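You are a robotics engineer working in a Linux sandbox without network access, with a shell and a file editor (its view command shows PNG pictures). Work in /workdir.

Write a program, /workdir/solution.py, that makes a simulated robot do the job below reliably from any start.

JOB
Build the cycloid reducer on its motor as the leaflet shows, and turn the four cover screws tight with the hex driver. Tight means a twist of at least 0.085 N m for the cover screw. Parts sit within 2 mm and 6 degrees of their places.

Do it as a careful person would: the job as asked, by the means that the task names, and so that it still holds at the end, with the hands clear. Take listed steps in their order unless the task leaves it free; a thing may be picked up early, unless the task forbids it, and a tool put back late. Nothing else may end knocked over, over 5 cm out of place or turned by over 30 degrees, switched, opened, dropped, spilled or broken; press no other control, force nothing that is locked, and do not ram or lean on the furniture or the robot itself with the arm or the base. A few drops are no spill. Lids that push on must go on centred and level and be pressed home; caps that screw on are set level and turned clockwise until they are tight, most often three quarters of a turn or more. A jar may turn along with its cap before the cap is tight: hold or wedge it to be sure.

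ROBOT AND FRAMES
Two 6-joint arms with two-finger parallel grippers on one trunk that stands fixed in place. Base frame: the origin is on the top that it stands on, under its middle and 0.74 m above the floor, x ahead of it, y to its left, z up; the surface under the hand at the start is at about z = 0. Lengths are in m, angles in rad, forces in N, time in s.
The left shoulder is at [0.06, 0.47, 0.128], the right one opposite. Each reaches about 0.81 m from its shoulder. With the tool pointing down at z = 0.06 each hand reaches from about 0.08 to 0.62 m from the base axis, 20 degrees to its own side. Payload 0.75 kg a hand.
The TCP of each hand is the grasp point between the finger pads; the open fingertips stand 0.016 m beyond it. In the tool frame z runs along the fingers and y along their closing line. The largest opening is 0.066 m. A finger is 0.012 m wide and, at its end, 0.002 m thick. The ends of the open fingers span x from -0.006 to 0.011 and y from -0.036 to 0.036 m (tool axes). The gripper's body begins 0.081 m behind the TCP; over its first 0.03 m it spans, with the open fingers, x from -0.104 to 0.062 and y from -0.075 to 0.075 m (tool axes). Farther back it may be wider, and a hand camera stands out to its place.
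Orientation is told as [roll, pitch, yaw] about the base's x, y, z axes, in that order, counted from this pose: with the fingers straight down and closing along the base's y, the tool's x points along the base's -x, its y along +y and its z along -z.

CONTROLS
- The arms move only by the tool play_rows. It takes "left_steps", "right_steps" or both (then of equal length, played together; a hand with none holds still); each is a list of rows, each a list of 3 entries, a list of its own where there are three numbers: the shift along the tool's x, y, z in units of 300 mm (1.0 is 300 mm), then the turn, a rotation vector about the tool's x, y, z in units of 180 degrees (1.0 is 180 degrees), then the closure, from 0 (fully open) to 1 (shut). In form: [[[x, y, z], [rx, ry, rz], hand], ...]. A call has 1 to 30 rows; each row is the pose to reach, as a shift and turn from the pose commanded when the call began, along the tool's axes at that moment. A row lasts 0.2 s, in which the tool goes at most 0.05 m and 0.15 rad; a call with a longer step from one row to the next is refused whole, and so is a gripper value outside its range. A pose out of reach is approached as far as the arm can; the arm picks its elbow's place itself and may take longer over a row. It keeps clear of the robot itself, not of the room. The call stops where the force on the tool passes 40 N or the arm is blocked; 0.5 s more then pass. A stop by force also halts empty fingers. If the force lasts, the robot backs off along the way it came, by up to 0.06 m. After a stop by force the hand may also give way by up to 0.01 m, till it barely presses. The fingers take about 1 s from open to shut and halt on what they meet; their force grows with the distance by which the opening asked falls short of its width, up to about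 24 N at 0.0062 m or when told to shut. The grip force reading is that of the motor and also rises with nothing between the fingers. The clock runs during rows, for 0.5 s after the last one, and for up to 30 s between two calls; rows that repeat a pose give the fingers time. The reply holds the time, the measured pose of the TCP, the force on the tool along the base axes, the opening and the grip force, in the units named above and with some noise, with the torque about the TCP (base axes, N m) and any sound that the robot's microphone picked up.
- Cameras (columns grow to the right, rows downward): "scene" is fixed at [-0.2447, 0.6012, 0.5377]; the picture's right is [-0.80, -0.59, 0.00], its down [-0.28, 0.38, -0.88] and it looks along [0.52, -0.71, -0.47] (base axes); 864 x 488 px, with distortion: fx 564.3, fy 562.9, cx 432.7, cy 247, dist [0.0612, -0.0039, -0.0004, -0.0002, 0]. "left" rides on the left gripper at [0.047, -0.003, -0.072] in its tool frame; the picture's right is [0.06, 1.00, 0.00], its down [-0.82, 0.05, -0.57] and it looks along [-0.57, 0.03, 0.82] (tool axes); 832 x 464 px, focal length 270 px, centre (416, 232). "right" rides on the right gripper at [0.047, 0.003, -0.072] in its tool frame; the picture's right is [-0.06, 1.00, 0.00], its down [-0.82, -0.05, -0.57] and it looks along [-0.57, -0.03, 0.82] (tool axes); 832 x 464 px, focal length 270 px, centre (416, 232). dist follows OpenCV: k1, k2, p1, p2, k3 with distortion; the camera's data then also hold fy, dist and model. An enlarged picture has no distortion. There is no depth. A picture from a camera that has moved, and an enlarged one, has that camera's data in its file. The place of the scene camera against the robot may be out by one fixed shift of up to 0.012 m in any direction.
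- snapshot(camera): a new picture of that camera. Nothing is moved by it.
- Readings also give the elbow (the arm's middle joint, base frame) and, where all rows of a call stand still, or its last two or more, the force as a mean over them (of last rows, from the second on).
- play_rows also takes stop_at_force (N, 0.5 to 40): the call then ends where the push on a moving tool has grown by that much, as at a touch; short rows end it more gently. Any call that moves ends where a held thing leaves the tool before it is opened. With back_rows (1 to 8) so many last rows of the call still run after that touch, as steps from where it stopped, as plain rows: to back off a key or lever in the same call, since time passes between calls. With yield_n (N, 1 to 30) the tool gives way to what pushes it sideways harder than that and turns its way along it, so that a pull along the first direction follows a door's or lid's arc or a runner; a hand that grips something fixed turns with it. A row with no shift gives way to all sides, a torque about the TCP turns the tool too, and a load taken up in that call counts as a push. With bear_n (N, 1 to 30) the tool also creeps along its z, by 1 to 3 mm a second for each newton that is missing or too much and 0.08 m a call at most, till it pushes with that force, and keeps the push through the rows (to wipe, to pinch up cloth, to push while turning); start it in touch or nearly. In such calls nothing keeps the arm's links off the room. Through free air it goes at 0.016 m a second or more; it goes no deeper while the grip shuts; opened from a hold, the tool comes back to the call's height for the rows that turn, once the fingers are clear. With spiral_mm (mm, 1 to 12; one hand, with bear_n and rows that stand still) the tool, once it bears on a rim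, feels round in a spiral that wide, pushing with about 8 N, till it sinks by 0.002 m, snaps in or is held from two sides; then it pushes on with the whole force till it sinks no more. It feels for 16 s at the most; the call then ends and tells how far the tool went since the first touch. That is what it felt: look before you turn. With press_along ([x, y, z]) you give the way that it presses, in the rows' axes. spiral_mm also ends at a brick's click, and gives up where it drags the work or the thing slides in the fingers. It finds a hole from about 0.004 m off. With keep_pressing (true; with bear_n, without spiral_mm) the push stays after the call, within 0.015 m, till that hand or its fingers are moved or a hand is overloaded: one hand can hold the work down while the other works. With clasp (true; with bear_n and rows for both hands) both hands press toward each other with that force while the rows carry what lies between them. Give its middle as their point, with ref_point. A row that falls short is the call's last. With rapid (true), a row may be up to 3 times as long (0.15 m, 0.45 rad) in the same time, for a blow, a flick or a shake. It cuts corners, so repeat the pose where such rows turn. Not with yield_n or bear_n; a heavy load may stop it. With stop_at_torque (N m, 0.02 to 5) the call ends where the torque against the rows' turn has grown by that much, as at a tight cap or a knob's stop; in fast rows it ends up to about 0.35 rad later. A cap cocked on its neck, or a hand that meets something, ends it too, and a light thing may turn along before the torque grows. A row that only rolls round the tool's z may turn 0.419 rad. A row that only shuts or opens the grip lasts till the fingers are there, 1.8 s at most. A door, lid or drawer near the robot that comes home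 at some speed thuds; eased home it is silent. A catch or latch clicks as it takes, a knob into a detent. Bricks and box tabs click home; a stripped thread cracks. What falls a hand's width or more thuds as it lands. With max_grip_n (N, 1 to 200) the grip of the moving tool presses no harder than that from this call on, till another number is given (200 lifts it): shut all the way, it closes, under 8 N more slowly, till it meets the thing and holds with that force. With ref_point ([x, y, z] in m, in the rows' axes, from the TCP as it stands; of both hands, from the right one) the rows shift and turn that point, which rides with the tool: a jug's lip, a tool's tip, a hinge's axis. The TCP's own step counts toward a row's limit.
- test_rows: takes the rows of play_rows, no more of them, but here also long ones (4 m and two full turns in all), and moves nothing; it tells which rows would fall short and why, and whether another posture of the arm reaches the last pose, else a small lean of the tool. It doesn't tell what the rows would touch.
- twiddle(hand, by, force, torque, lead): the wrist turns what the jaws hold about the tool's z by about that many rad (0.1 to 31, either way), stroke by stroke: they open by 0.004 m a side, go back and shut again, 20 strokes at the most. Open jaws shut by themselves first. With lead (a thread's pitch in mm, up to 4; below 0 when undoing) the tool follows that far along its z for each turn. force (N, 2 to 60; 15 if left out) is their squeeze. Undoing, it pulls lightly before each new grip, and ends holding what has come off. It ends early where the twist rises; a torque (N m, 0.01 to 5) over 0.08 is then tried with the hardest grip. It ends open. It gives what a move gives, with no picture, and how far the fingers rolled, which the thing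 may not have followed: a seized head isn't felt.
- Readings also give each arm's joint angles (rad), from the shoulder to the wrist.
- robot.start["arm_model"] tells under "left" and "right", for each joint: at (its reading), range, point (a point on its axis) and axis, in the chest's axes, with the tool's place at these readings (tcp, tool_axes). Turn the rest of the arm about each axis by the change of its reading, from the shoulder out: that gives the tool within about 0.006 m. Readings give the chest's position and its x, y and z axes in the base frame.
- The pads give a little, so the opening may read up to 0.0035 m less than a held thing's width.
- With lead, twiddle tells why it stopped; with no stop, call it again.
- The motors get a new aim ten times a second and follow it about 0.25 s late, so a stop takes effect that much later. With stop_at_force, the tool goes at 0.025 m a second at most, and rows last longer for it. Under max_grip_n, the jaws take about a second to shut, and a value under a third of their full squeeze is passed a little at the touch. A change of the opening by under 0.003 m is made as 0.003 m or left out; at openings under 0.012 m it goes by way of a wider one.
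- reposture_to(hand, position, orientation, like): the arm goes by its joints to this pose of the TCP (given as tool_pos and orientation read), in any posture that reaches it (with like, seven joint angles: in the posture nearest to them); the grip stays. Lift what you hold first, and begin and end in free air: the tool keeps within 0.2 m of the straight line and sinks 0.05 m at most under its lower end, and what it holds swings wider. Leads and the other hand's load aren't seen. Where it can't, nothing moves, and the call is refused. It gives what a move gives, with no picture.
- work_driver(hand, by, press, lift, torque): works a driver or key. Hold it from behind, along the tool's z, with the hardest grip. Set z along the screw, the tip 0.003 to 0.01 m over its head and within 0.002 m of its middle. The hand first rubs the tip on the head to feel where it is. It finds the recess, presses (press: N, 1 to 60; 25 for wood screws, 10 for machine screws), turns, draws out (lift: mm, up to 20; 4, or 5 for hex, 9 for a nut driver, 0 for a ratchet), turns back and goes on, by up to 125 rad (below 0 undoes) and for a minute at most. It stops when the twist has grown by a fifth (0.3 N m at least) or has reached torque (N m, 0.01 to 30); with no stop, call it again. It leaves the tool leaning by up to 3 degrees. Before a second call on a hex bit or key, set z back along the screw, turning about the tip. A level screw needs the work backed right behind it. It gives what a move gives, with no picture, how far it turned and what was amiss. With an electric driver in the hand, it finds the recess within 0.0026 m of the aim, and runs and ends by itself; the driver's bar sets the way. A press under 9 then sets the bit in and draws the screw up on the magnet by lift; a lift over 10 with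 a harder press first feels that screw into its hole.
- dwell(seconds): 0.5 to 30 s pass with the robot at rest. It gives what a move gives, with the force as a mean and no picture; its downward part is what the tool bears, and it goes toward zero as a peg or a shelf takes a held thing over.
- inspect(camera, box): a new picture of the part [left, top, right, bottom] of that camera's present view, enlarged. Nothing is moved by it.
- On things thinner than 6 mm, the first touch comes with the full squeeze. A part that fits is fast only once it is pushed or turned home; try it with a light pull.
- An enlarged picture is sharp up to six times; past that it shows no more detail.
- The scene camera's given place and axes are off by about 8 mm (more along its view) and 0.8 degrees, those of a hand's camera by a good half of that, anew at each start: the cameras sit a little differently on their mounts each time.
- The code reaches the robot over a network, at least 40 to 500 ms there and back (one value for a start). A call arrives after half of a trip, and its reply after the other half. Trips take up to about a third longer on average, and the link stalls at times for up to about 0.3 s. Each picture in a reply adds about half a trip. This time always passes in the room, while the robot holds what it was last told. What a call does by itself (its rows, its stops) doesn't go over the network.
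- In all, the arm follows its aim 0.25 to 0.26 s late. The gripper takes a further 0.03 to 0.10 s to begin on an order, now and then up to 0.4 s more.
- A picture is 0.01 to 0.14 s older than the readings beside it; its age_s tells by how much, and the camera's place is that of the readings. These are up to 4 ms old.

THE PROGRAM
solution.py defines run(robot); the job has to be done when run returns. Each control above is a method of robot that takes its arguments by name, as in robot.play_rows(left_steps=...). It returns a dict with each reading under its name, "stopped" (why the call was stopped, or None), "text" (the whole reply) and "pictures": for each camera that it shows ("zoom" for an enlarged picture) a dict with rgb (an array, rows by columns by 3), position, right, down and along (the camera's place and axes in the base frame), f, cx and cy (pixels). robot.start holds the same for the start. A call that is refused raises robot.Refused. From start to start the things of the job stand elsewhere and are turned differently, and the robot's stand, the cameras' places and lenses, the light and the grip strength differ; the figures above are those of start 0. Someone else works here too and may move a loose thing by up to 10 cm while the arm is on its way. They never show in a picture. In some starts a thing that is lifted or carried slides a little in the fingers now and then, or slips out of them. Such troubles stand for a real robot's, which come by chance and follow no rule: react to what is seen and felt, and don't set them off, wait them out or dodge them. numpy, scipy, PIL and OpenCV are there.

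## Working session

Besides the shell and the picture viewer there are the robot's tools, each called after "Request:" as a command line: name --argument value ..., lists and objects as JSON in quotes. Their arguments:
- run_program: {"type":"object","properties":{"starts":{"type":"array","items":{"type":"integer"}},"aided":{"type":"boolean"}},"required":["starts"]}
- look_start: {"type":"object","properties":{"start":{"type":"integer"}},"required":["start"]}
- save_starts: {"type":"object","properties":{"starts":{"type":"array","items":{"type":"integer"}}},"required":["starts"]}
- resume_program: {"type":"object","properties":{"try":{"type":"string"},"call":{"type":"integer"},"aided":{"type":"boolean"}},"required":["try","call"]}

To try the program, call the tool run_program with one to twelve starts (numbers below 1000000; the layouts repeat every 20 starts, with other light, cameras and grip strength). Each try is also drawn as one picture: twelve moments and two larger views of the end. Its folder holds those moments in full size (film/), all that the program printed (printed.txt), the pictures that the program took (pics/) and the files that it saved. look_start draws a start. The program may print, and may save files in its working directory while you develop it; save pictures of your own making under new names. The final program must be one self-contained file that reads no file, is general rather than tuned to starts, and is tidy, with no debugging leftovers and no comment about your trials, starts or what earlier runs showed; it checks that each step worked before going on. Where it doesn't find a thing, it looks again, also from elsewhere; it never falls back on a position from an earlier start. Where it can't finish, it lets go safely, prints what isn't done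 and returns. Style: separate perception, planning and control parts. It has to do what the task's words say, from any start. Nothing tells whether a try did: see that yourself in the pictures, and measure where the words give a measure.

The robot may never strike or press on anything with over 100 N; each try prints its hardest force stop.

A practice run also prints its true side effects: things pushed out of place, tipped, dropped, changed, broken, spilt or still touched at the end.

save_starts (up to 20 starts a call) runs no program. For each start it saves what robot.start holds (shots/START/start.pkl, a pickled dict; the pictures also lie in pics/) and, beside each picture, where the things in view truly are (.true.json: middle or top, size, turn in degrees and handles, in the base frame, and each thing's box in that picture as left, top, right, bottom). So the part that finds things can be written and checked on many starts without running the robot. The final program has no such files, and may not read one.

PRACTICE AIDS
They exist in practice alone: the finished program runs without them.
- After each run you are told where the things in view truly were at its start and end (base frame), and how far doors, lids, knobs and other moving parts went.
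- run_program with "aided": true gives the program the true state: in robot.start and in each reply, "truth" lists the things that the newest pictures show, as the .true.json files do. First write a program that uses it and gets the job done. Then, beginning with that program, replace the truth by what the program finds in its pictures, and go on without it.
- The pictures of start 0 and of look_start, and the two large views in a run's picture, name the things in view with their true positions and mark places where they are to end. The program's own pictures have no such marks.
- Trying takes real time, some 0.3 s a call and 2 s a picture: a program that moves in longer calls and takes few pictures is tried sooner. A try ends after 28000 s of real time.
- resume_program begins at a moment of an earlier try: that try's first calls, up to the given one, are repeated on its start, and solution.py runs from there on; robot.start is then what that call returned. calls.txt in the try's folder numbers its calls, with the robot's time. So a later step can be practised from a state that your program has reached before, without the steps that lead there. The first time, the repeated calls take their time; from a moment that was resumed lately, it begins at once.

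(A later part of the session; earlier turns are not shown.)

View /workdir/runs/084_start236/film.png

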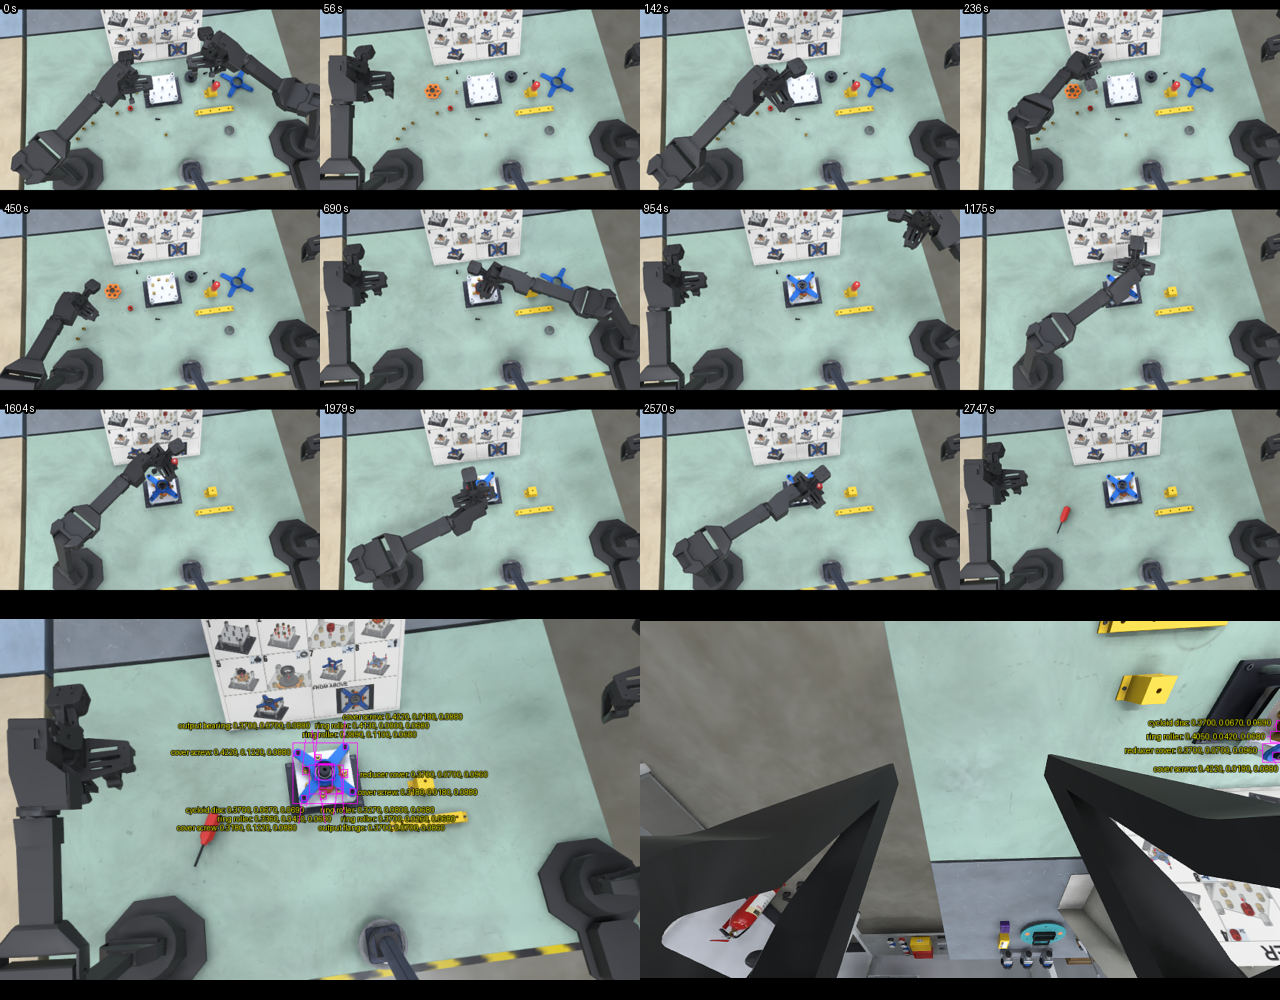

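View /workdir/runs/084_start229/film.png

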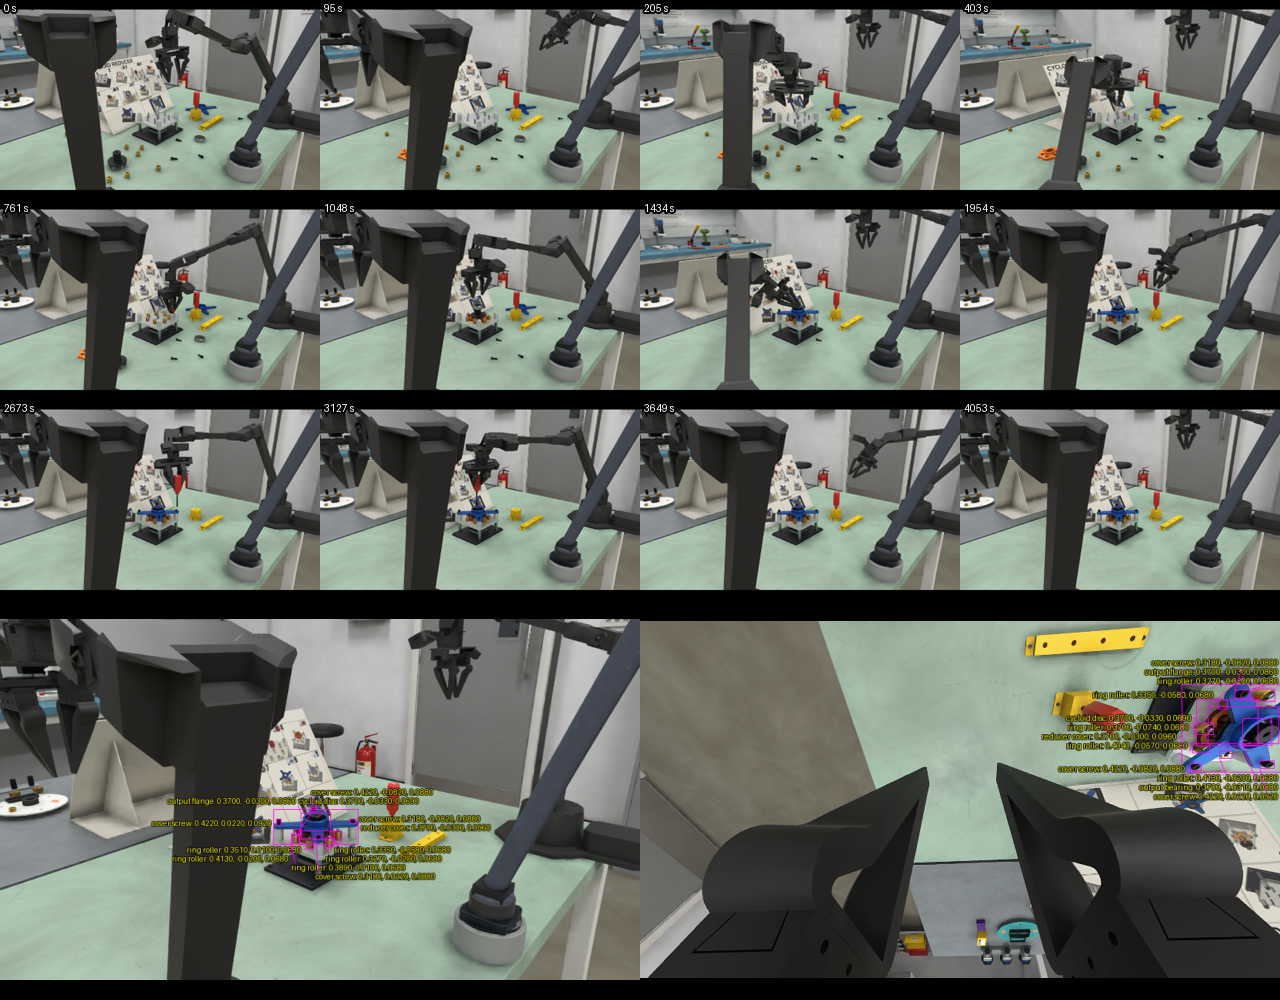

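```bash
cd /workdir && cat src/e1_plan.py src/d_chain.py; cat dev.py
```

```text
# ======================================================================================
# Planning: keeping clear of things
# ======================================================================================


@functools.lru_cache(64)
def hand_spheres(opening):
    """Spheres (x, y, z, radius; hand frame) that fill the gripper at this opening."""
    spheres = []
    for z in (17, 13, 8, 2, -5, -13, -22, -32, -43, -55, -68):
        back, front, inner, outer = (np.interp(-z, (-17, 8, 50, 81), edge) for edge in (
            (-1.5, -10.5, -25, -25), (8.6, 13.4, 22, 25), (0, 2.5, 5, 5), (1.8, 12.9, 32, 30)))
        spheres += [(x, side * (opening / 2 / MM + y), z, 0 if z > -10 else 3)
                    for x in np.linspace(back, front, 3) for y in (inner, outer) for side in (-1, 1)]
    spheres += [(x, y, -98, 22) for x in (-4, 24) for y in (-60, -30, 0, 30, 60)]
    spheres += [(47, 0, -92, 17), (-80, 0, -125, 35), (-42, 0, -112, 22), (0, 0, -140, 38), (0, 0, -200, 45)]
    return np.array(spheres) * MM


class Obstacles:
    """The bench top and a set of slabs."""

    def __init__(self, slabs):
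        self.middles = np.array([middle for middle, _, _ in slabs])
        self.halves = np.array([half for _, half, _ in slabs])
        self.radii = np.array([radius for _, _, radius in slabs])

    def distances(self, points, chosen=slice(None)):
        """From each chosen slab (rows) to each point (columns)."""
        middles = self.middles[chosen]
        beyond = np.abs((points - middles[:, None, :3, 3]) @ middles[:, :3, :3]) - self.halves[chosen, None]
        x, y, up = np.moveaxis(beyond, 2, 0)
        out = np.hypot(np.maximum(x, 0), np.maximum(y, 0)) + np.minimum(np.maximum(x, y), 0) - self.radii[chosen, None]
        return np.hypot(np.maximum(out, 0), np.maximum(up, 0)) + np.minimum(np.maximum(out, up), 0)

    def gaps(self, points, radii=0.0, bench=True):
        """How much room each of these spheres has, counted up to 0.05 m."""
        middle = points.mean(0)
        near = self.distances(middle[None])[:, 0] < (np.linalg.norm(points - middle, axis=1) + radii).max() + 0.05
        room = self.distances(points, near).min(0, initial=1.0)
        return np.minimum((np.minimum(room, points[:, 2]) if bench else room) - radii, 0.05)

    def hides(self, point, eye):
        return self.distances(point + np.linspace(0, 1, 60)[:, None] ** 2 * (eye - point)).min() < 0

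    def above(self, point):
        """The first place over this point that is clear of the slabs."""
        line = point + np.arange(1, 60)[:, None] * MM * UP
        return line[np.argmax(self.distances(line).min(0) > 0.5 * MM)]

    def support(self, place):
        """The top of the low block that lies under this place, or else the bench."""
        tops = self.middles[:, 2, 3] + self.halves[:, 2]
        under = [top for k, top in enumerate(tops) if top < 0.07 and self.halves[k, 0] > 0
                 and self.distances(np.array([[*place[:2], top - MM]]), [k])[0, 0] < 0]
        return np.array([*place[:2], max(under, default=0.0)])

    def hand_gaps(self, hand, opening):
        spheres = hand_spheres(round(opening, 3))
        return self.gaps(apply(hand, spheres[:, :3]), spheres[:, 3])

    def arm_gap(self, chain, angles, opening, load=None):
        """The least room of the arm, its hand and the points (hand frame) of what that holds."""
        hand, joints, _ = chain.true_frames(angles)
        forearm = joints[2] + np.linspace(0, 0.85, 6)[:, None] * (joints[3] - joints[2])
        gap = min(self.hand_gaps(hand, opening).min(), self.gaps(forearm, 0.04).min())
        return gap if load is None else min(gap, self.gaps(apply(hand, load)).min())


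def strain(chain, angles):
    """0 for an easy posture, growing toward the joints' ends and the singular postures; inf beyond."""
    if angles is None:
        return math.inf
    room = np.r_[angles - chain.LOW, chain.HIGH - angles, angles[4] - 0.15, [angles[2] - chain.BEND - 0.22] * 2]
    return math.inf if room.min() < 0.08 else float(np.sum(np.maximum(1 - room / 0.5, 0) ** 2))


def row_steps(chain, start, goal, shift=0.04, turn=0.12):
    """The joint angles on the straight way from start to goal, at most this shift and turn apart."""
    hands = [chain.hand(start + share * (goal - start)) for share in np.linspace(0, 1, 7)]
    steps = [difference(a, b) for a, b in zip(hands, hands[1:])]
    count = max(1, math.ceil(6 * max(max(norm(step[:3]) / shift, norm(step[3:]) / turn) for step in steps)))
    return [start + (k + 1) / count * (goal - start) for k in range(count)]


def raised(chain, angles, lift):
    """The posture with the hand lifted, and drawn in toward the shoulder as far as that takes."""
    hand = shifted(chain.hand(angles), lift * UP)
    inward = unit((chain.shoulder - hand[:3, 3]) * (1, 1, 0))
    for pull in np.arange(0, 0.2, 0.01):
        higher = chain.angles(shifted(hand, pull * inward))
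        if strain(chain, higher) < math.inf and np.abs(higher - angles).max() < 1.5:
            return higher
    return angles


def plan_route(obstacles, chain, start, goal, opening, load=None):
    """Corners (joint angles) of a clear way from start to goal, or None."""
    ends = [(chain.hand(end)[:3, 3], obstacles.arm_gap(chain, end, opening, load)) for end in (start, goal)]

    @functools.cache
    def shortfall(a, b):
        worst = 0.0
        for angles in row_steps(chain, np.array(a), np.array(b), 0.012, 0.07):
            place = chain.hand(angles)[:3, 3]
            wanted = min([0.022] + [0.8 * gap - 0.001 + 0.25 * norm(place - end) for end, gap in ends])
            worst = max(worst, wanted - obstacles.arm_gap(chain, angles, opening, load))
            if worst > 0.015:
                break
        return worst

    def length(corners):
        return sum(norm((np.array(b) - a) * (3, 3, 2, 0.7, 1, 0.5)) for a, b in zip(corners, corners[1:]))

    lifts = (0, 0.03, 0.07, 0.12, 0.18)
    firsts, lasts = ({tuple(raised(chain, end, lift) if lift else end) for lift in lifts} for end in (start, goal))
    middles = [[]] + [[tuple(np.r_[base, -0.35, 1.6, 0, 1.6, (start[5] + goal[5]) / 2])]
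                      for base in (start[0], goal[0], (start[0] + goal[0]) / 2, 0.5)]
    routes = sorted(([tuple(start), first, *middle, last, tuple(goal)]
                     for first in firsts for last in lasts for middle in middles), key=length)
    for allowed in (0.0, 0.007, 0.014):
        for corners in routes:
            legs = [(a, b) for a, b in zip(corners, corners[1:]) if a != b]
            if all(shortfall(a, b) <= allowed for a, b in legs):
                return [np.array(b) for _, b in legs]
    return None


# ======================================================================================
# Planning: the arm's chain of joints
# ======================================================================================


class Chain:
    """Base, shoulder, elbow, forearm roll, wrist pitch and spin, signed as they are read."""

    UPPER, FORE, HAND, BEND = 0.30585, 0.30, 0.1997, 0.196
    LOW = np.array([-3.054, -1.815, 0.035, -3.054, -1.833, -3.054])
    HIGH = np.array([3.054, 1.222, 3.107, 3.054, 2.199, 3.054])
    GIVE = np.array([0, 10.9, 10.5, 40.6, 14.9, 0]) * 1e-3
    FRICTION = np.array([2.4, 3.3, 6.7, 3.1, 3.4, 2.7]) * 1e-3
    LOAD_FRICTION = np.array([0, 0.56, 0.07, 0.2, 0.2, 0])

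    def __init__(self, side):
        self.outward = 1 if side == "left" else -1
        self.shoulder = np.array([0.06, 0.47 * self.outward, 0.128])
        self.signs = np.array([-self.outward, 1, 1, -self.outward, 1, -self.outward])
        self.swivel, self.offsets, self.tip = 0.0, np.zeros(6), np.zeros(6)

    def frames(self, angles):
        """The hand's pose, and a point on each joint's axis with the direction of that axis."""
        q = np.asarray(angles) * self.signs
        base = rot_z(q[0])
        fore = base @ rot_y(q[1] + q[2])
        rolled = fore @ rot_z(q[3])
        hand = rolled @ rot_y(q[4]) @ rot_z(q[5])
        elbow = self.shoulder + self.UPPER * (base @ rot_y(q[1] + self.BEND))[:, 2]
        wrist = elbow + self.FORE * fore[:, 2]
        points = np.array([self.shoulder, self.shoulder, elbow, wrist, wrist, wrist])
        axes = np.array([UP, base[:, 1], base[:, 1], fore[:, 2], rolled[:, 1], hand[:, 2]]) * self.signs[:, None]
        return pose(wrist + self.HAND * hand[:, 2], hand), points, axes

    def hand(self, angles):
        return self.frames(angles)[0]

    def lags(self, angles, press=0.0, point=(0, 0, 0)):
        """By what angles the soft joints trail their command through load, and through friction,
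        while this point of the hand presses straight down with a force (N)."""
        hand, points, axes = self.frames(angles)
        levers = hand[:3, 3] - points + 1.89 * (points[3] - points) - press / 2.3 * (apply(hand, point) - points)
        levers[:2] += 1.82 * (points[2] - points[:2])
        sag = self.GIVE * np.cross(axes, levers)[:, 2]
        return sag, self.FRICTION + self.LOAD_FRICTION * np.abs(sag)

    def command(self, angles, senses=0.0, press=0.0, point=(0, 0, 0)):
        """The pose to command so that the joints come to these angles, moving in these senses (-1 to 1)."""
        sag, drag = self.lags(angles, press, point)
        return self.hand(angles + sag + senses * drag)

    def backlash(self, angles):
        """How far up or down friction can hold the hand off its command."""
        hand, points, axes = self.frames(angles)
        return np.abs(np.cross(axes, hand[:3, 3] - points)[:, 2]) @ self.lags(angles)[1]

    def angles(self, hand):
        """The joint angles for a pose of the hand, elbow up; None beyond the arm's length."""
        wrist = hand[:3, 3] - self.HAND * hand[:3, 2] - self.shoulder
        bend = (wrist @ wrist - self.UPPER ** 2 - self.FORE ** 2) / (2 * self.UPPER * self.FORE)
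        if abs(bend) >= 1:
            return None
        bend, base = math.acos(bend), heading(wrist)
        lean = math.atan2(math.hypot(*wrist[:2]), wrist[2])
        lean -= math.atan2(self.FORE * math.sin(bend), self.UPPER + self.FORE * math.cos(bend))
        rest = (rot_z(base) @ rot_y(lean + bend)).T @ hand[:3, :3]
        return self.signs * [base, lean - self.BEND, bend + self.BEND, math.atan2(rest[1, 2], rest[0, 2]),
                             math.acos(min(1.0, rest[2, 2])), math.atan2(rest[2, 1], -rest[2, 0])]

    def true_frames(self, angles):
        """The frames as they really are at these readings: the arm is off by a swivel about the trunk,
        by an offset in each joint and by a twist at the fingertips."""
        hand, points, axes = self.frames(angles + self.offsets)
        swivel = rot_z(self.swivel)
        return pose(rotation=swivel) @ hand @ twist_pose(self.tip), points @ swivel.T, axes @ swivel.T

    def true_hand(self, angles):
        return self.true_frames(angles)[0]

    def reach(self, hand):
        """The readings at which the fingers really have this pose; None where they can't."""
        angles = self.angles(pose(rotation=rot_z(-self.swivel)) @ hand @ inverse(twist_pose(self.tip)))
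        return None if angles is None else angles - self.offsets


"""dev harness: logs, overlays, resumable state"""
import os,sys,pickle,time,traceback,copy
import sol
from sol import *
from s3 import NAMES
np.set_printoptions(linewidth=200,suppress=True,precision=1)
def mmdeg(t): return np.round(np.asarray(t)*[1000,1000,1000,57.3,57.3,57.3],1)
G=dict(calls=0,t=0,truth=[],alltruth=[],n=0,depth=0,t0=time.time(),reply=None,trouble=0)
def log(*a):
    if G.get('quiet') and a[0]=='sink': return
    with open('log.txt','a') as f: print('[%d %.0fs]'%(G['calls'],G['t'])+' '*G['depth'],*a,file=f)
class Spy:
    def __init__(s,r): s.r=r;s.start=r.start;s.Refused=r.Refused
    def __getattr__(s,k):
        if k.startswith('__'): raise AttributeError(k)
        def f(**kw):
            if time.time()-G['t0']>G.get('max_real',4000): raise SystemExit_()
            G['calls']+=1;r=getattr(s.r,k)(**kw);G['t']=r.get('time',G['t'])
            if 'truth' in r and r.get('pictures'): G['truth']=r['truth'];G['recent']=G.get('recent',[])[-11:]+[r['truth']];G['alltruth']=list({(t['name'],tuple(t['centre'])):t for x in G['recent'] for t in x}.values())
            if 'left_force' in r: G['reply']=r
            x=[l for l in r['text'].split('\n') if l and not l.startswith(('stops so far','time','left_','right_','chest','left joints','right joints'))]
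            if x and k!='inspect': log('TEXT',k,' | '.join(x)[:300])
            return r
        return f
def overlay(view,shape,T,im=None,col=(255,0,255),r=12):
    im=view.rgb[...,::-1].copy() if im is None else im
    cs,_=cv2.findContours(view.blocked,cv2.RETR_LIST,cv2.CHAIN_APPROX_SIMPLE);cv2.drawContours(im,cs,-1,(0,160,255),1)
    _,px,_=visible_edges(view,shape,T)
    for u in px: cv2.circle(im,tuple(np.round((u-0.5)*16).astype(int).tolist()),r,col,-1,cv2.LINE_AA,4)
    return im
def vstate(s):
    d={k:v for k,v in s.__dict__.items() if k not in('colours','_blurred','rgb','blocked')}
    d['jpg']=cv2.imencode('.jpg',s.rgb,[1,97,cv2.IMWRITE_JPEG_SAMPLING_FACTOR,cv2.IMWRITE_JPEG_SAMPLING_FACTOR_444])[1];d['png']=cv2.imencode('.png',s.blocked)[1];return d
def vload(s,d):
    s.__dict__.update(d);s.rgb=cv2.imdecode(s.__dict__.pop('jpg'),1);s.blocked=cv2.imdecode(s.__dict__.pop('png'),0);s._blurred={}
View.__getstate__=vstate;View.__setstate__=vload
def kind_named(n): return getattr(sol,n.upper())
Kind.__reduce__=lambda s:(kind_named,(s.name,))
def terr(kind,T,truth=None):
    c=apply(T,kind.middle);ts=[t for t in truth or G['truth'] if NAMES.get(t['name'])==kind.name]
    if not ts: return ''
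    t=min(ts,key=lambda t:norm(c-t['centre']));s='true-err %s'%((c-t['centre'])*1000)
    if kind.period and kind is not DRIVER: s+=' yaw %.1f'%(wrap(heading(T[:3,0])-(t['yaw']+{'cam':0,'cover':0}.get(kind.name,30))*DEG,kind.period)/DEG)
    return s+' tilt %s'%t['tilt']
nest=[0]
def spyfit(name,describe):
    old=getattr(sol,name)
    def f(*a,**kw):
        nest[0]+=1;t=time.process_time()
        try: r=old(*a,**kw)
        finally: nest[0]-=1
        if nest[0]==0:
            G['n']+=1;view,shape,guess,kind=describe(*a);os.makedirs('fits',exist_ok=True);fn='fits/%03d_%s%s'%(G['n'],name[4:],'_'+kind.name if kind else '')
            cv2.imwrite(fn+'.jpg',overlay(view,shape,r.pose));pickle.dump((name,a,kw,r.pose,G['truth']),open(fn+'.pkl','wb'))
            c=kind.middle if kind else np.zeros(3)
            log(fn[5:],'%.2f/%d'%(r.share,r.count),mmdeg(difference(r.pose@pose(c),guess@pose(c))),terr(kind,r.pose) if kind else '','%.1fs'%(time.process_time()-t))
        return r
    setattr(sol,name,f)
def spy(cls,name,before=None,after=None):
    old=getattr(cls,name)
    def f(*a,**kw):
        if before: log(name,before(*a,**kw))
        G['depth']+=1
        try: r=old(*a,**kw)
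        finally: G['depth']-=1
        if after: log(name,'->',after(r,*a,**kw))
        return r
    setattr(cls,name,f)
def force(A): return 'F%s'%G['reply'][A.side+'_force']
def lean(H): return 'lean %.0f'%(math.acos(min(1,-H[2,2]))/DEG)
def install():
    spyfit('fit_fingers',lambda v,h,o:(v,finger_shape(o),h,None))
    spyfit('fit_motor',lambda v,s,g,*r:(v,s,g,None))
    spyfit('fit_resting',lambda v,k,p,*a:(v,k.shape_at(p),p,k))
    spyfit('fit_fallen',lambda v,k,p,*a:(v,k.shape_at(p),p,k))
    spyfit('fit_placed',lambda v,k,p,*a:(v,k.shape_at(p),p,k))
    spyfit('fit_held',lambda v,k,h,g,*a:(v,held_screw_shape() if k is SCREW else k.shape,h@g,k))
    spyfit('fit_assembly',lambda v,s,m,*a:(v,s,m,None))
    spyfit('fit_seated',lambda v,k,s,*a:(v,head_shape() if k is SCREW else k.shape,s,k))
    spy(Arm,'sink',after=lambda r,A,H,h:'%s trim %s'%(mmdeg(difference(A.hand,shifted(H,h*UP))),A.trim[:3]*1000))
    spy(Arm,'renew_aim',lambda A:'known %s %s'%(A.aim_known,mmdeg(difference(A.chain.hand(A.sought),A.reading)+A.trim)))
    spy(Arm,'lower',after=lambda r,A,H,*a,**k:'%s %s'%(mmdeg(difference(A.hand,H)),force(A)))
    spy(Arm,'circle',after=lambda r,A,H,*a:'%s %s %s'%(mmdeg(difference(A.hand,H)),force(A),a[1:]))
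    spy(Arm,'push',after=lambda r,A,H,*a:'%s %s'%(mmdeg(difference(A.hand,H)),force(A)))
    spy(Fitter,'take',lambda s,A,t,g:'%s %s at %s %s cost %.1f'%(A.side,t.kind.name,np.round(t.middle*1000),lean(t.pose@g.hand),g.cost),lambda r,s,A,*a:'w %.1f'%(A.opening*1000))
    spy(Fitter,'set_down',lambda s,A,T:T[:3,3]*1000)
    spy(Fitter,'insert',lambda s,A,*a:'%s %s'%(A.side,lean(A.hand)))
    spy(Fitter,'press_home',lambda s,t,*a:'',lambda r,*a:r.side)
    spy(Fitter,'fit',lambda s,seat:'===== %s %d'%(seat.kind.name,len(s.scene.seated(seat.kind))))
    def fp(s,v,w=None):
        if w and G.get('dump',1): pickle.dump((s,v,w,G['alltruth']),open('survey_%d.pkl'%G['calls'],'wb'))
        return w.name if w else ''
    spy(Scene,'find_parts',fp,lambda r,s,v,w=None:'%s %s'%({k.name:len(s.loose(k)) for k in PARTS if s.loose(k)},[(np.round(t.middle*1000).astype(int).tolist(),s.doubts(t),terr(w,t.pose,G['alltruth'])) for t in s.loose(w) if t.on_motor or len(s.loose(w))<2]))
    spy(Scene,'find_fixtures',after=lambda r,s,v:'%s %s'%(r,{k:(np.round(p[:2,3]*1000).tolist(),round(heading(p[:3,0])/DEG)) for k,p in s.fixtures.items()}))
    def tz(top): return [t['foot_top_z'][1] for t in G['truth'] if t['name']=='cover screw' and norm(np.array(t['centre'][:2])-top[:2])<.018]
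    def ty(top): return [t['yaw'] for t in G['truth'] if t['name']=='cover screw' and norm(np.array(t['centre'][:2])-top[:2])<.018]
    def hd(s): return mmdeg(pose_twist(inverse(s.first_hold)@s.arm.held))
    oldpo=Driver.poise
    def poise(s,p,y):
        G['quiet']=1
        try: oldpo(s,p,y)
        finally: G['quiet']=0
        G['poised']=s.tip-p
    Driver.poise=poise
    oldpk=Driver.set_bit
    def set_bit(s,k):
        top=k.top;m=s.aim.shift;y0=k.yaw;r=oldpk(s,k)
        log('peck yaw %.0f (%s) aim %s poised %s tip %s %s left %.1f T %s held %s %s hy %.0f'%(y0/DEG,[round(wrap(y0-(y+30)*DEG,SIXTH)/DEG) for y in ty(top)],m[:2]*1000,G['poised'][:2]*1000,(s.tip-top)*1000,'in' if r else 'OUT',k.left*1000,tz(top),hd(s),tq(s.arm),heading(s.arm.hand[:3,1])/DEG));return r
    Driver.set_bit=set_bit
    def tq(A): return 'Q%.2f'%G['reply'][A.side+'_torque'][2]
    oldre=Driver.resists
    def resists(s):
        r=oldre(s);G.setdefault('steps',[]).append('%.2f%s'%(s.arm.twist,'!'*bool(r)));return r
    Driver.resists=resists
    spy(Driver,'turn',after=lambda r,s,k,e:'%.0f tip %s %s %s'%(e/DEG,(s.tip-k.top)*1000,('STOP yaw %.0f turned %.0f'%(k.yaw/DEG,k.turned/DEG))*r,' '.join(G.pop('steps',[]))))
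    spy(Aim,'learn',lambda s,sh,e:'' if 0 else '%s %s'%(s.shift[:2]*1000,sh[:2]*1000)) if G.get('aims') else 0
    spy(Driver,'sight',after=lambda r,s,sc,*y:'left %.1f T %s'%(r.left*1000,tz(r.top)))
    spy(Driver,'enter_stand',lambda s,m,y:'seen-rest %s'%((m-apply(s.scene.tool.pose,STAND_DEPTH*UP))*1000),lambda r,s,m,y:'shift %s tip %s hy %.0f'%((r-m)*1000,(s.tip-m)*1000,heading(s.arm.hand[:3,1])/DEG))
    spyfit('fit_hole',lambda v,m,r:(v,Shape(0.3).ring(3.4,0),pose(m),None))
    oldct=sol.cam_twist
    def cam_twist(v,seat):
        r=oldct(v,seat);G['n']+=1;fn='fits/%03d_camtwist'%G['n'];P=seat@pose(rotation=rot_z(r))
        cv2.imwrite(fn+'.jpg',overlay(v,CAM.shape,P));pickle.dump(('cam_twist',(v,seat),{},P,G['truth']),open(fn+'.pkl','wb'))
        log(fn[5:],'%.1f'%(r/DEG),'true',[wrap(t['yaw']+90,360) for t in G['truth'] if NAMES.get(t['name'])=='cam']);return r
    sol.cam_twist=cam_twist
    spy(Driver,'stow',lambda s:'')
    spy(Driver,'draw_out',lambda s,k:'',lambda r,s,k:'tip %s %s'%((s.tip-k.top)*1000,force(s.arm)))
    spy(Driver,'tighten',lambda s,sc:'===== %d left'%len(sc))
    old=Job.back_off
    def back_off(s):
        G['trouble']+=1;log('TROUBLE',repr(sys.exc_info()[1]));
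        if G['trouble']>G.get('max_trouble',99): raise SystemExit_()
        return old(s)
    Job.back_off=back_off
    oldp=Job.persist
    def persist(s,step,tries):
        r=s.robot;s.robot=None
        for A in s.cell.arms: A.robot=None
        pickle.dump((s,G['n']),open('state_%d.pkl'%G['calls'],'wb'));s.robot=r
        for A in s.cell.arms: A.robot=r
        if G.get('until') and G['until'](s): raise SystemExit_()
        return oldp(s,step,tries)
    Job.persist=persist
class SystemExit_(Exception): pass
def go(robot,state=None,body=None,**kw):
    G.update(kw,t0=time.time());install();robot=Spy(robot)
    try:
        if state is None: body(Job(robot)) if body else sol.run(robot)
        else:
            job,G['n']=pickle.load(open(state,'rb'));job.robot=robot
            for A in job.cell.arms: A.robot=robot
            job.driver.__dict__={**Driver(job.cell,job.scout,job.fitter).__dict__,**job.driver.__dict__}
            job.__dict__.setdefault('cam_true',True);job.scene.__dict__.setdefault('blanks',[])
            for A in job.cell.arms:
                if 'given_lens' not in A.__dict__:
                    A.given_lens=L=object.__new__(GivenLens);L.seat,L.shift,L.turn=A.given_mount,A.__dict__.get('lens_shift',np.zeros(3)),np.zeros(3)
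            G['calls']=int(state.split('_')[-1][:-4])
            if body: body(job)
            else:
                Scout.get_bearings=lambda s:None;Job.__new__=lambda c,*a:job if a else object.__new__(c);Job.__init__=lambda s,r:None
                sol.run(robot)
    except SystemExit_: print('stopped by dev')
    except Exception: log(traceback.format_exc());print(traceback.format_exc()[-600:])
    print('calls',G['calls'],'sim %.0f'%G['t'],'real %.0f'%(time.time()-G['t0']),'troubles',G['trouble'])
```

```bash
cd /workdir && cat src/f_arm.py; sed -n 1,80p src/e3_grasp.py; ls runs | awk -F_ '{print $1}' | uniq | tail -15 | tr '\n' ' '; ls -d runs/07* runs/08*
```

```text
# ======================================================================================
# Control: one arm with its hand and camera
# ======================================================================================


class Trouble(Exception):
    """A step did not go as planned."""


class Stopped(Trouble):
    """The robot ended a move early."""


class Arm:
    """Moves one arm.  Poses are those of the real fingers; aim is the pose last commanded, as it is read.

    load is the thing in the fingers and held its pose in the hand's frame.
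    last_free is the last pose to which the hand was lowered without being held up.
    The camera truly sits at mount; the place that comes with a picture goes with the readings as given_lens tells.
    """

    def __init__(self, robot, side):
        self.robot, self.side, self.chain = robot, side, Chain(side)
        self.note(robot.start)
        self.aim, self.sought, self.aim_known = self.chain.command(self.angles), self.angles, False
        self.closure, self.trim = 0.0, np.zeros(6)
        self.lens = View(robot.start["pictures"][side])
        self.mount, self.given_lens = inverse(self.reading) @ self.lens.camera, None
        self.load, self.held, self.last_free, self.parked = None, None, None, False

    def note(self, reply):
        turn = Rotation.from_euler("xyz", reply[self.side + "_orientation"]).as_matrix() @ FINGERS_DOWN
        self.opening, self.squeeze = reply[self.side + "_grip_width"], reply[self.side + "_gripper_force"]
        self.upthrust, self.twist = reply[self.side + "_force"][2], reply[self.side + "_torque"][2]
        self.angles = np.delete(reply[self.side + "_joint angles"], 2)
        self.read(pose(reply[self.side + "_tool_pos"], turn))
        return reply

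    def read(self, reading):
        angles = self.chain.angles(reading)
        self.reading, self.angles = reading, self.angles if angles is None else angles

    @property
    def hand(self):
        return self.chain.true_hand(self.angles)

    def posture(self, hand):
        angles = self.chain.reach(hand)
        if angles is None:
            raise Trouble("a pose is beyond the %s arm's reach" % self.side)
        return angles

    def play(self, aims, **options):
        """Commands these poses, in rows that are short enough."""
        rows = []
        for last, aim in zip([self.aim] + aims, aims):
            step = difference(aim, last)
            count = math.ceil(max(norm(step[:3]) / 0.048, norm(step[3:]) / 0.145, 1))
            rows += [between(last, aim, (k + 1) / count) for k in range(count)]
        while rows:
            twists = []
            while rows and len(twists) < 30 and (not twists or norm(twists[-1][3:]) < 2.6):
                last = rows.pop(0)
                twists.append(pose_twist(inverse(self.aim) @ last))
            steps = [[(twist[:3] / 0.3).tolist(), (twist[3:] / math.pi).tolist(), self.closure] for twist in twists]
            reply = self.note(self.robot.play_rows(**{self.side + "_steps": steps}, **options))
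            self.aim = last
            if reply["stopped"] or "out of reach" in reply["text"]:
                self.aim = self.reading if "now the measured" in reply["text"] else self.chain.command(self.angles)
                self.sought, self.aim_known = self.angles, False
                raise Stopped(reply["stopped"] or "the %s arm fell short" % self.side)

    def move(self, postures, press=0.0, point=(0, 0, 0), **options):
        """Goes through these joint angles row by row, making up for the joints' sag and friction."""
        rows = zip(postures, [self.sought] * 3 + postures, press * np.ones(len(postures)))
        aims = [self.chain.command(angles, np.clip((angles - earlier) / 0.002, -1, 1), force, point)
                for angles, earlier, force in rows]
        self.sought, self.parked = postures[-1], False
        self.play([pose(aim[:3, 3] + self.trim[:3], rot(self.trim[3:]) @ aim[:3, :3]) for aim in aims], **options)

    def astray(self):
        """Whether, in free air, the hand is farther off its command than its soft joints explain."""
        off = difference(self.chain.hand(self.sought), self.reading) + self.trim
        return norm(off[:3]) > 0.01 or norm(off[3:]) > 2.5 * DEG

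    def renew_aim(self):
        """Orders the present pose outright, so that the commanded pose is known."""
        aim = self.chain.command(self.angles)
        turn = Rotation.from_matrix(aim[:3, :3] @ FINGERS_DOWN).as_euler("xyz")
        self.note(self.robot.reposture_to(hand=self.side, position=aim[:3, 3].tolist(), orientation=turn.tolist(),
                                          like=np.insert(self.angles, 2, 0).tolist()))
        self.aim, self.aim_known, self.sought = aim, True, self.angles

    def travel(self, obstacles, goal):
        """Goes to these joint angles round the obstacles."""
        if not self.aim_known or self.astray():  # an overload between calls resets the command without a word
            self.renew_aim()
        load = apply(self.held, self.load.kind.points) if self.load else None
        corners = plan_route(obstacles, self.chain, self.angles, goal, self.opening, load)
        if corners is None:
            raise Trouble("no clear way for the %s arm" % self.side)
        postures = [self.angles]
        for corner in corners:
            postures += row_steps(self.chain, postures[-1], corner) + [corner]
        self.sought, self.trim = self.angles, np.zeros(6)
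        self.move(postures)

    def glide(self, hand, step=0.008, **options):
        """Goes straight to a pose, by at most this shift a row."""
        start = self.chain.true_hand(self.sought)
        way = difference(hand, start)
        count = math.ceil(max(norm(way[:3]) / step, norm(way[3:]) / 0.1, 1) - 1e-6)
        self.move([self.posture(between(start, hand, (k + 1) / count)) for k in range(count)], **options)

    def rise(self, height):
        """Goes straight up, and toward the shoulder where the arm is too short for that."""
        self.glide(self.chain.true_hand(raised(self.chain, self.sought, height)))

    def sink(self, hand, height):
        """Comes down to this height over a pose by stages, and at each makes up for what the joints are off."""
        for extra, gain in ((0.009, 0.8), (0.004, 0.5), (0.0, 0.35)):
            goal = shifted(hand, (height + extra) * UP)
            self.sought = self.angles
            self.glide(goal, 0.003)
            self.trim += gain * difference(goal, self.hand)

    def height_over(self, hand):
        return self.hand[2, 3] - hand[2, 3]

    def lower(self, hand, beyond=0.0, step=0.003, firm=False):
        """Goes down to a pose, or that much beyond, or till it meets something; gives the height that is left."""
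        height = min(self.chain.true_hand(self.sought)[2, 3] - hand[2, 3], self.height_over(hand) + 0.001)
        self.last_free, leeway = self.hand, 0.35 * firm * self.chain.backlash(self.angles)
        with contextlib.suppress(Stopped):
            while height > -beyond:
                height, before = max(height - step, -beyond), self.height_over(hand)
                self.glide(shifted(hand, height * UP), 0.001)
                moved = before - self.height_over(hand) > 0.4 * step
                if moved:
                    self.last_free = self.hand
                if self.height_over(hand) - height > leeway + (step + 0.002 if moved else max(1.1 * step, 0.0026)):
                    break
        return self.height_over(hand)

    def circle(self, hand, point, radius, force):
        """Circles over a pose, at the present height, while this point of the hand presses straight down."""
        middle = shifted(hand, (self.height_over(hand) - 0.001) * UP)
        sizes = np.r_[np.linspace(0.3, 1, 6), np.ones(6), np.linspace(1, 0, 8)]
        self.move([self.posture(shifted(middle, size * radius * level(0.8 * k))) for k, size in enumerate(sizes)],
                  force, point)
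        return self.height_over(hand)

    def push(self, hand, point):
        """Presses this point of the hand down toward a pose, the harder the less it gives."""
        force, enough = 8, 35
        with contextlib.suppress(Stopped):
            while force <= enough and self.upthrust < 33:
                before = self.height_over(hand)
                self.glide(shifted(hand, max(before - 0.003, 0) * UP), 0.001, press=force, point=point)
                if before - self.height_over(hand) < 0.0015:
                    force += 3
                elif self.height_over(hand) < 0.002:
                    enough = min(force + 12, enough)

    def grip(self, opening):
        closure = float(np.clip(1 - opening / FULL_OPENING, 0, 1))
        if closure != self.closure:
            self.closure = closure
            self.play([self.aim])

    def inspect(self, box):
        return View(self.robot.inspect(camera=self.side, box=[float(edge) for edge in box])["pictures"]["zoom"])

    def picture(self, box):
        """A view, placed where the camera truly is, with the fingers left out."""
        view = self.inspect(box)
        self.read(self.given_lens.reading(view.camera))
        view.camera = self.hand @ self.mount
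        block_fingers(view, self.hand, self.opening)
        return view

    def look(self, point, radius):
        """An enlarged picture of what lies within radius of this point."""
        local = apply(inverse(self.hand @ self.mount), point)
        size = np.array([self.lens.width, self.lens.height])
        half = size / 2 / np.clip(size[1] / 2 * local[2] ** 2 / norm(local) / radius / self.lens.f, 1, 6)
        middle = np.clip(self.lens.pixels(local), half, size - half)
        return self.picture([*(middle - half), *(middle + half)])


# ======================================================================================
# Planning: views and grasps
# ======================================================================================

TIP_CORNERS = np.array([[8.6, 0, 17.0], [-1.25, 0, 16.7]]) * MM
FULL_OPENING = 0.066
PLAY = 0.009
HOVER = 0.035

Grasp = collections.namedtuple("Grasp", "hand width cost")
Plan = collections.namedtuple("Plan", "cost arm grasp target", defaults=(math.inf, None, None, None))


class Aim:
    """How far from where it was seen a hole is to be sought, judged by the tries so far.

    reach is how far off the hole's middle a try is still likely to go in.
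    """

    STEP = 0.2 * MM
    SHIFTS = np.moveaxis(np.mgrid[-20:21, -20:21, :1][..., 0], 0, 2) * STEP

    def __init__(self, reach):
        self.reach, self.belief = reach, self.near(0 * UP, 0.8 * MM)

    def near(self, shift, width):
        return np.exp(-0.5 * (np.linalg.norm((self.SHIFTS - shift)[..., :2], axis=2) / width) ** 2)

    @property
    def shift(self):
        return self.SHIFTS.reshape(-1, 3)[gaussian_filter(self.belief, (self.reach + 0.2 * MM) / self.STEP).argmax()]

    def learn(self, shift, entered):
        chance = 0.8 * self.near(shift, self.reach)
        belief = self.belief * (chance + 0.01 if entered else 1 - chance)
        self.belief = gaussian_filter(belief / belief.sum(), 0.7)


def vantage(chain, mount, point, rotation, distance, off_axis=14 * DEG):
    """The joint angles at which the camera sees the point from this distance, clear of the fingers."""
    sight = mount[:3, 3] + distance * np.array([-math.sin(off_axis), 0, math.cos(off_axis)])
    return chain.reach(pose(point - rotation @ sight, rotation))


def survey_postures(chain, aside):
    """Postures from which one arm's camera covers its half of the bench, moved outward by aside."""
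    postures = []
    for x, y, yaw, pitch in ((0.16, 0.22, 0, 0.42), (0.22, 0.22, 0, 0.2), (0.3, 0.22, 0, 0.05), (0.37, 0.22, 0, -0.12),
                             (0.42, 0.22, 0, -0.3), (0.27, 0.16, -1.1, -0.15)):
        place = [x, (y + aside) * chain.outward, 0.32]
        options = (chain.reach(pose(place, hand_rotation(yaw * chain.outward, pitch - less)))
                   for less in (0, 0.08, 0.16, 0.24, 0.32))
        postures += [angles for angles in options if strain(chain, angles) < math.inf][:1]
    return postures


def choose_vantage(obstacles, arm, point, distance, pitches, setbacks):
    """An easy posture from which the arm has a free view of the point, or None."""
    options = []
    for rank, pitch in enumerate(pitches):
        for yaw in YAWS:
            angles = vantage(arm.chain, arm.mount, point, hand_rotation(yaw, pitch), distance)
            if strain(arm.chain, angles) < math.inf:
                cost = strain(arm.chain, angles) + setback_cost(setbacks, arm, arm.chain.true_hand(angles))
                options.append((cost + 0.1 * rank + 0.1 * abs(angles[5]), angles))
    for _, angles in sorted(options, key=lambda option: option[0]):
        eye = apply(arm.chain.true_hand(angles), arm.mount[:3, 3])
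        if obstacles.arm_gap(arm.chain, angles, FULL_OPENING) > 0.02 and not obstacles.hides(point, eye):
            return angles
    return None


def tips_below_pad(rotation):
    return ((PAD - TIP_CORNERS) @ rotation.T)[:, 2].max()


def upright_grasp(kind, yaw, pitch):
    """The hand in the frame of a standing part."""
    rotation = hand_rotation(yaw, pitch)
    return pose((kind.floor + tips_below_pad(rotation)) * UP - rotation @ PAD, rotation)
070 071 072 073 074 075 076 077 078 079 080 081 082 083 084 runs/070_start137
runs/071_start7
runs/072_start7
runs/073_start140
runs/073_start141
runs/073_start143
runs/073_start145
runs/073_start146
runs/073_start148
runs/073_start152
runs/073_start156
runs/074_start140
runs/075_start162
runs/075_start164
runs/075_start167
runs/075_start169
runs/075_start170
runs/075_start171
runs/075_start173
runs/075_start174
runs/076_start169
runs/077_start175
runs/077_start177
runs/077_start178
runs/077_start179
runs/077_start180
runs/077_start181
runs/077_start185
runs/077_start196
runs/078_start181
runs/079_start181
runs/080_start181
runs/081_start181
runs/081_start185
runs/082_start196
runs/083_start200
runs/083_start201
runs/083_start203
runs/083_start208
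runs/083_start209
runs/083_start212
runs/083_start214
runs/083_start216
runs/084_start222
runs/084_start224
runs/084_start229
runs/084_start232
runs/084_start234
runs/084_start236
```

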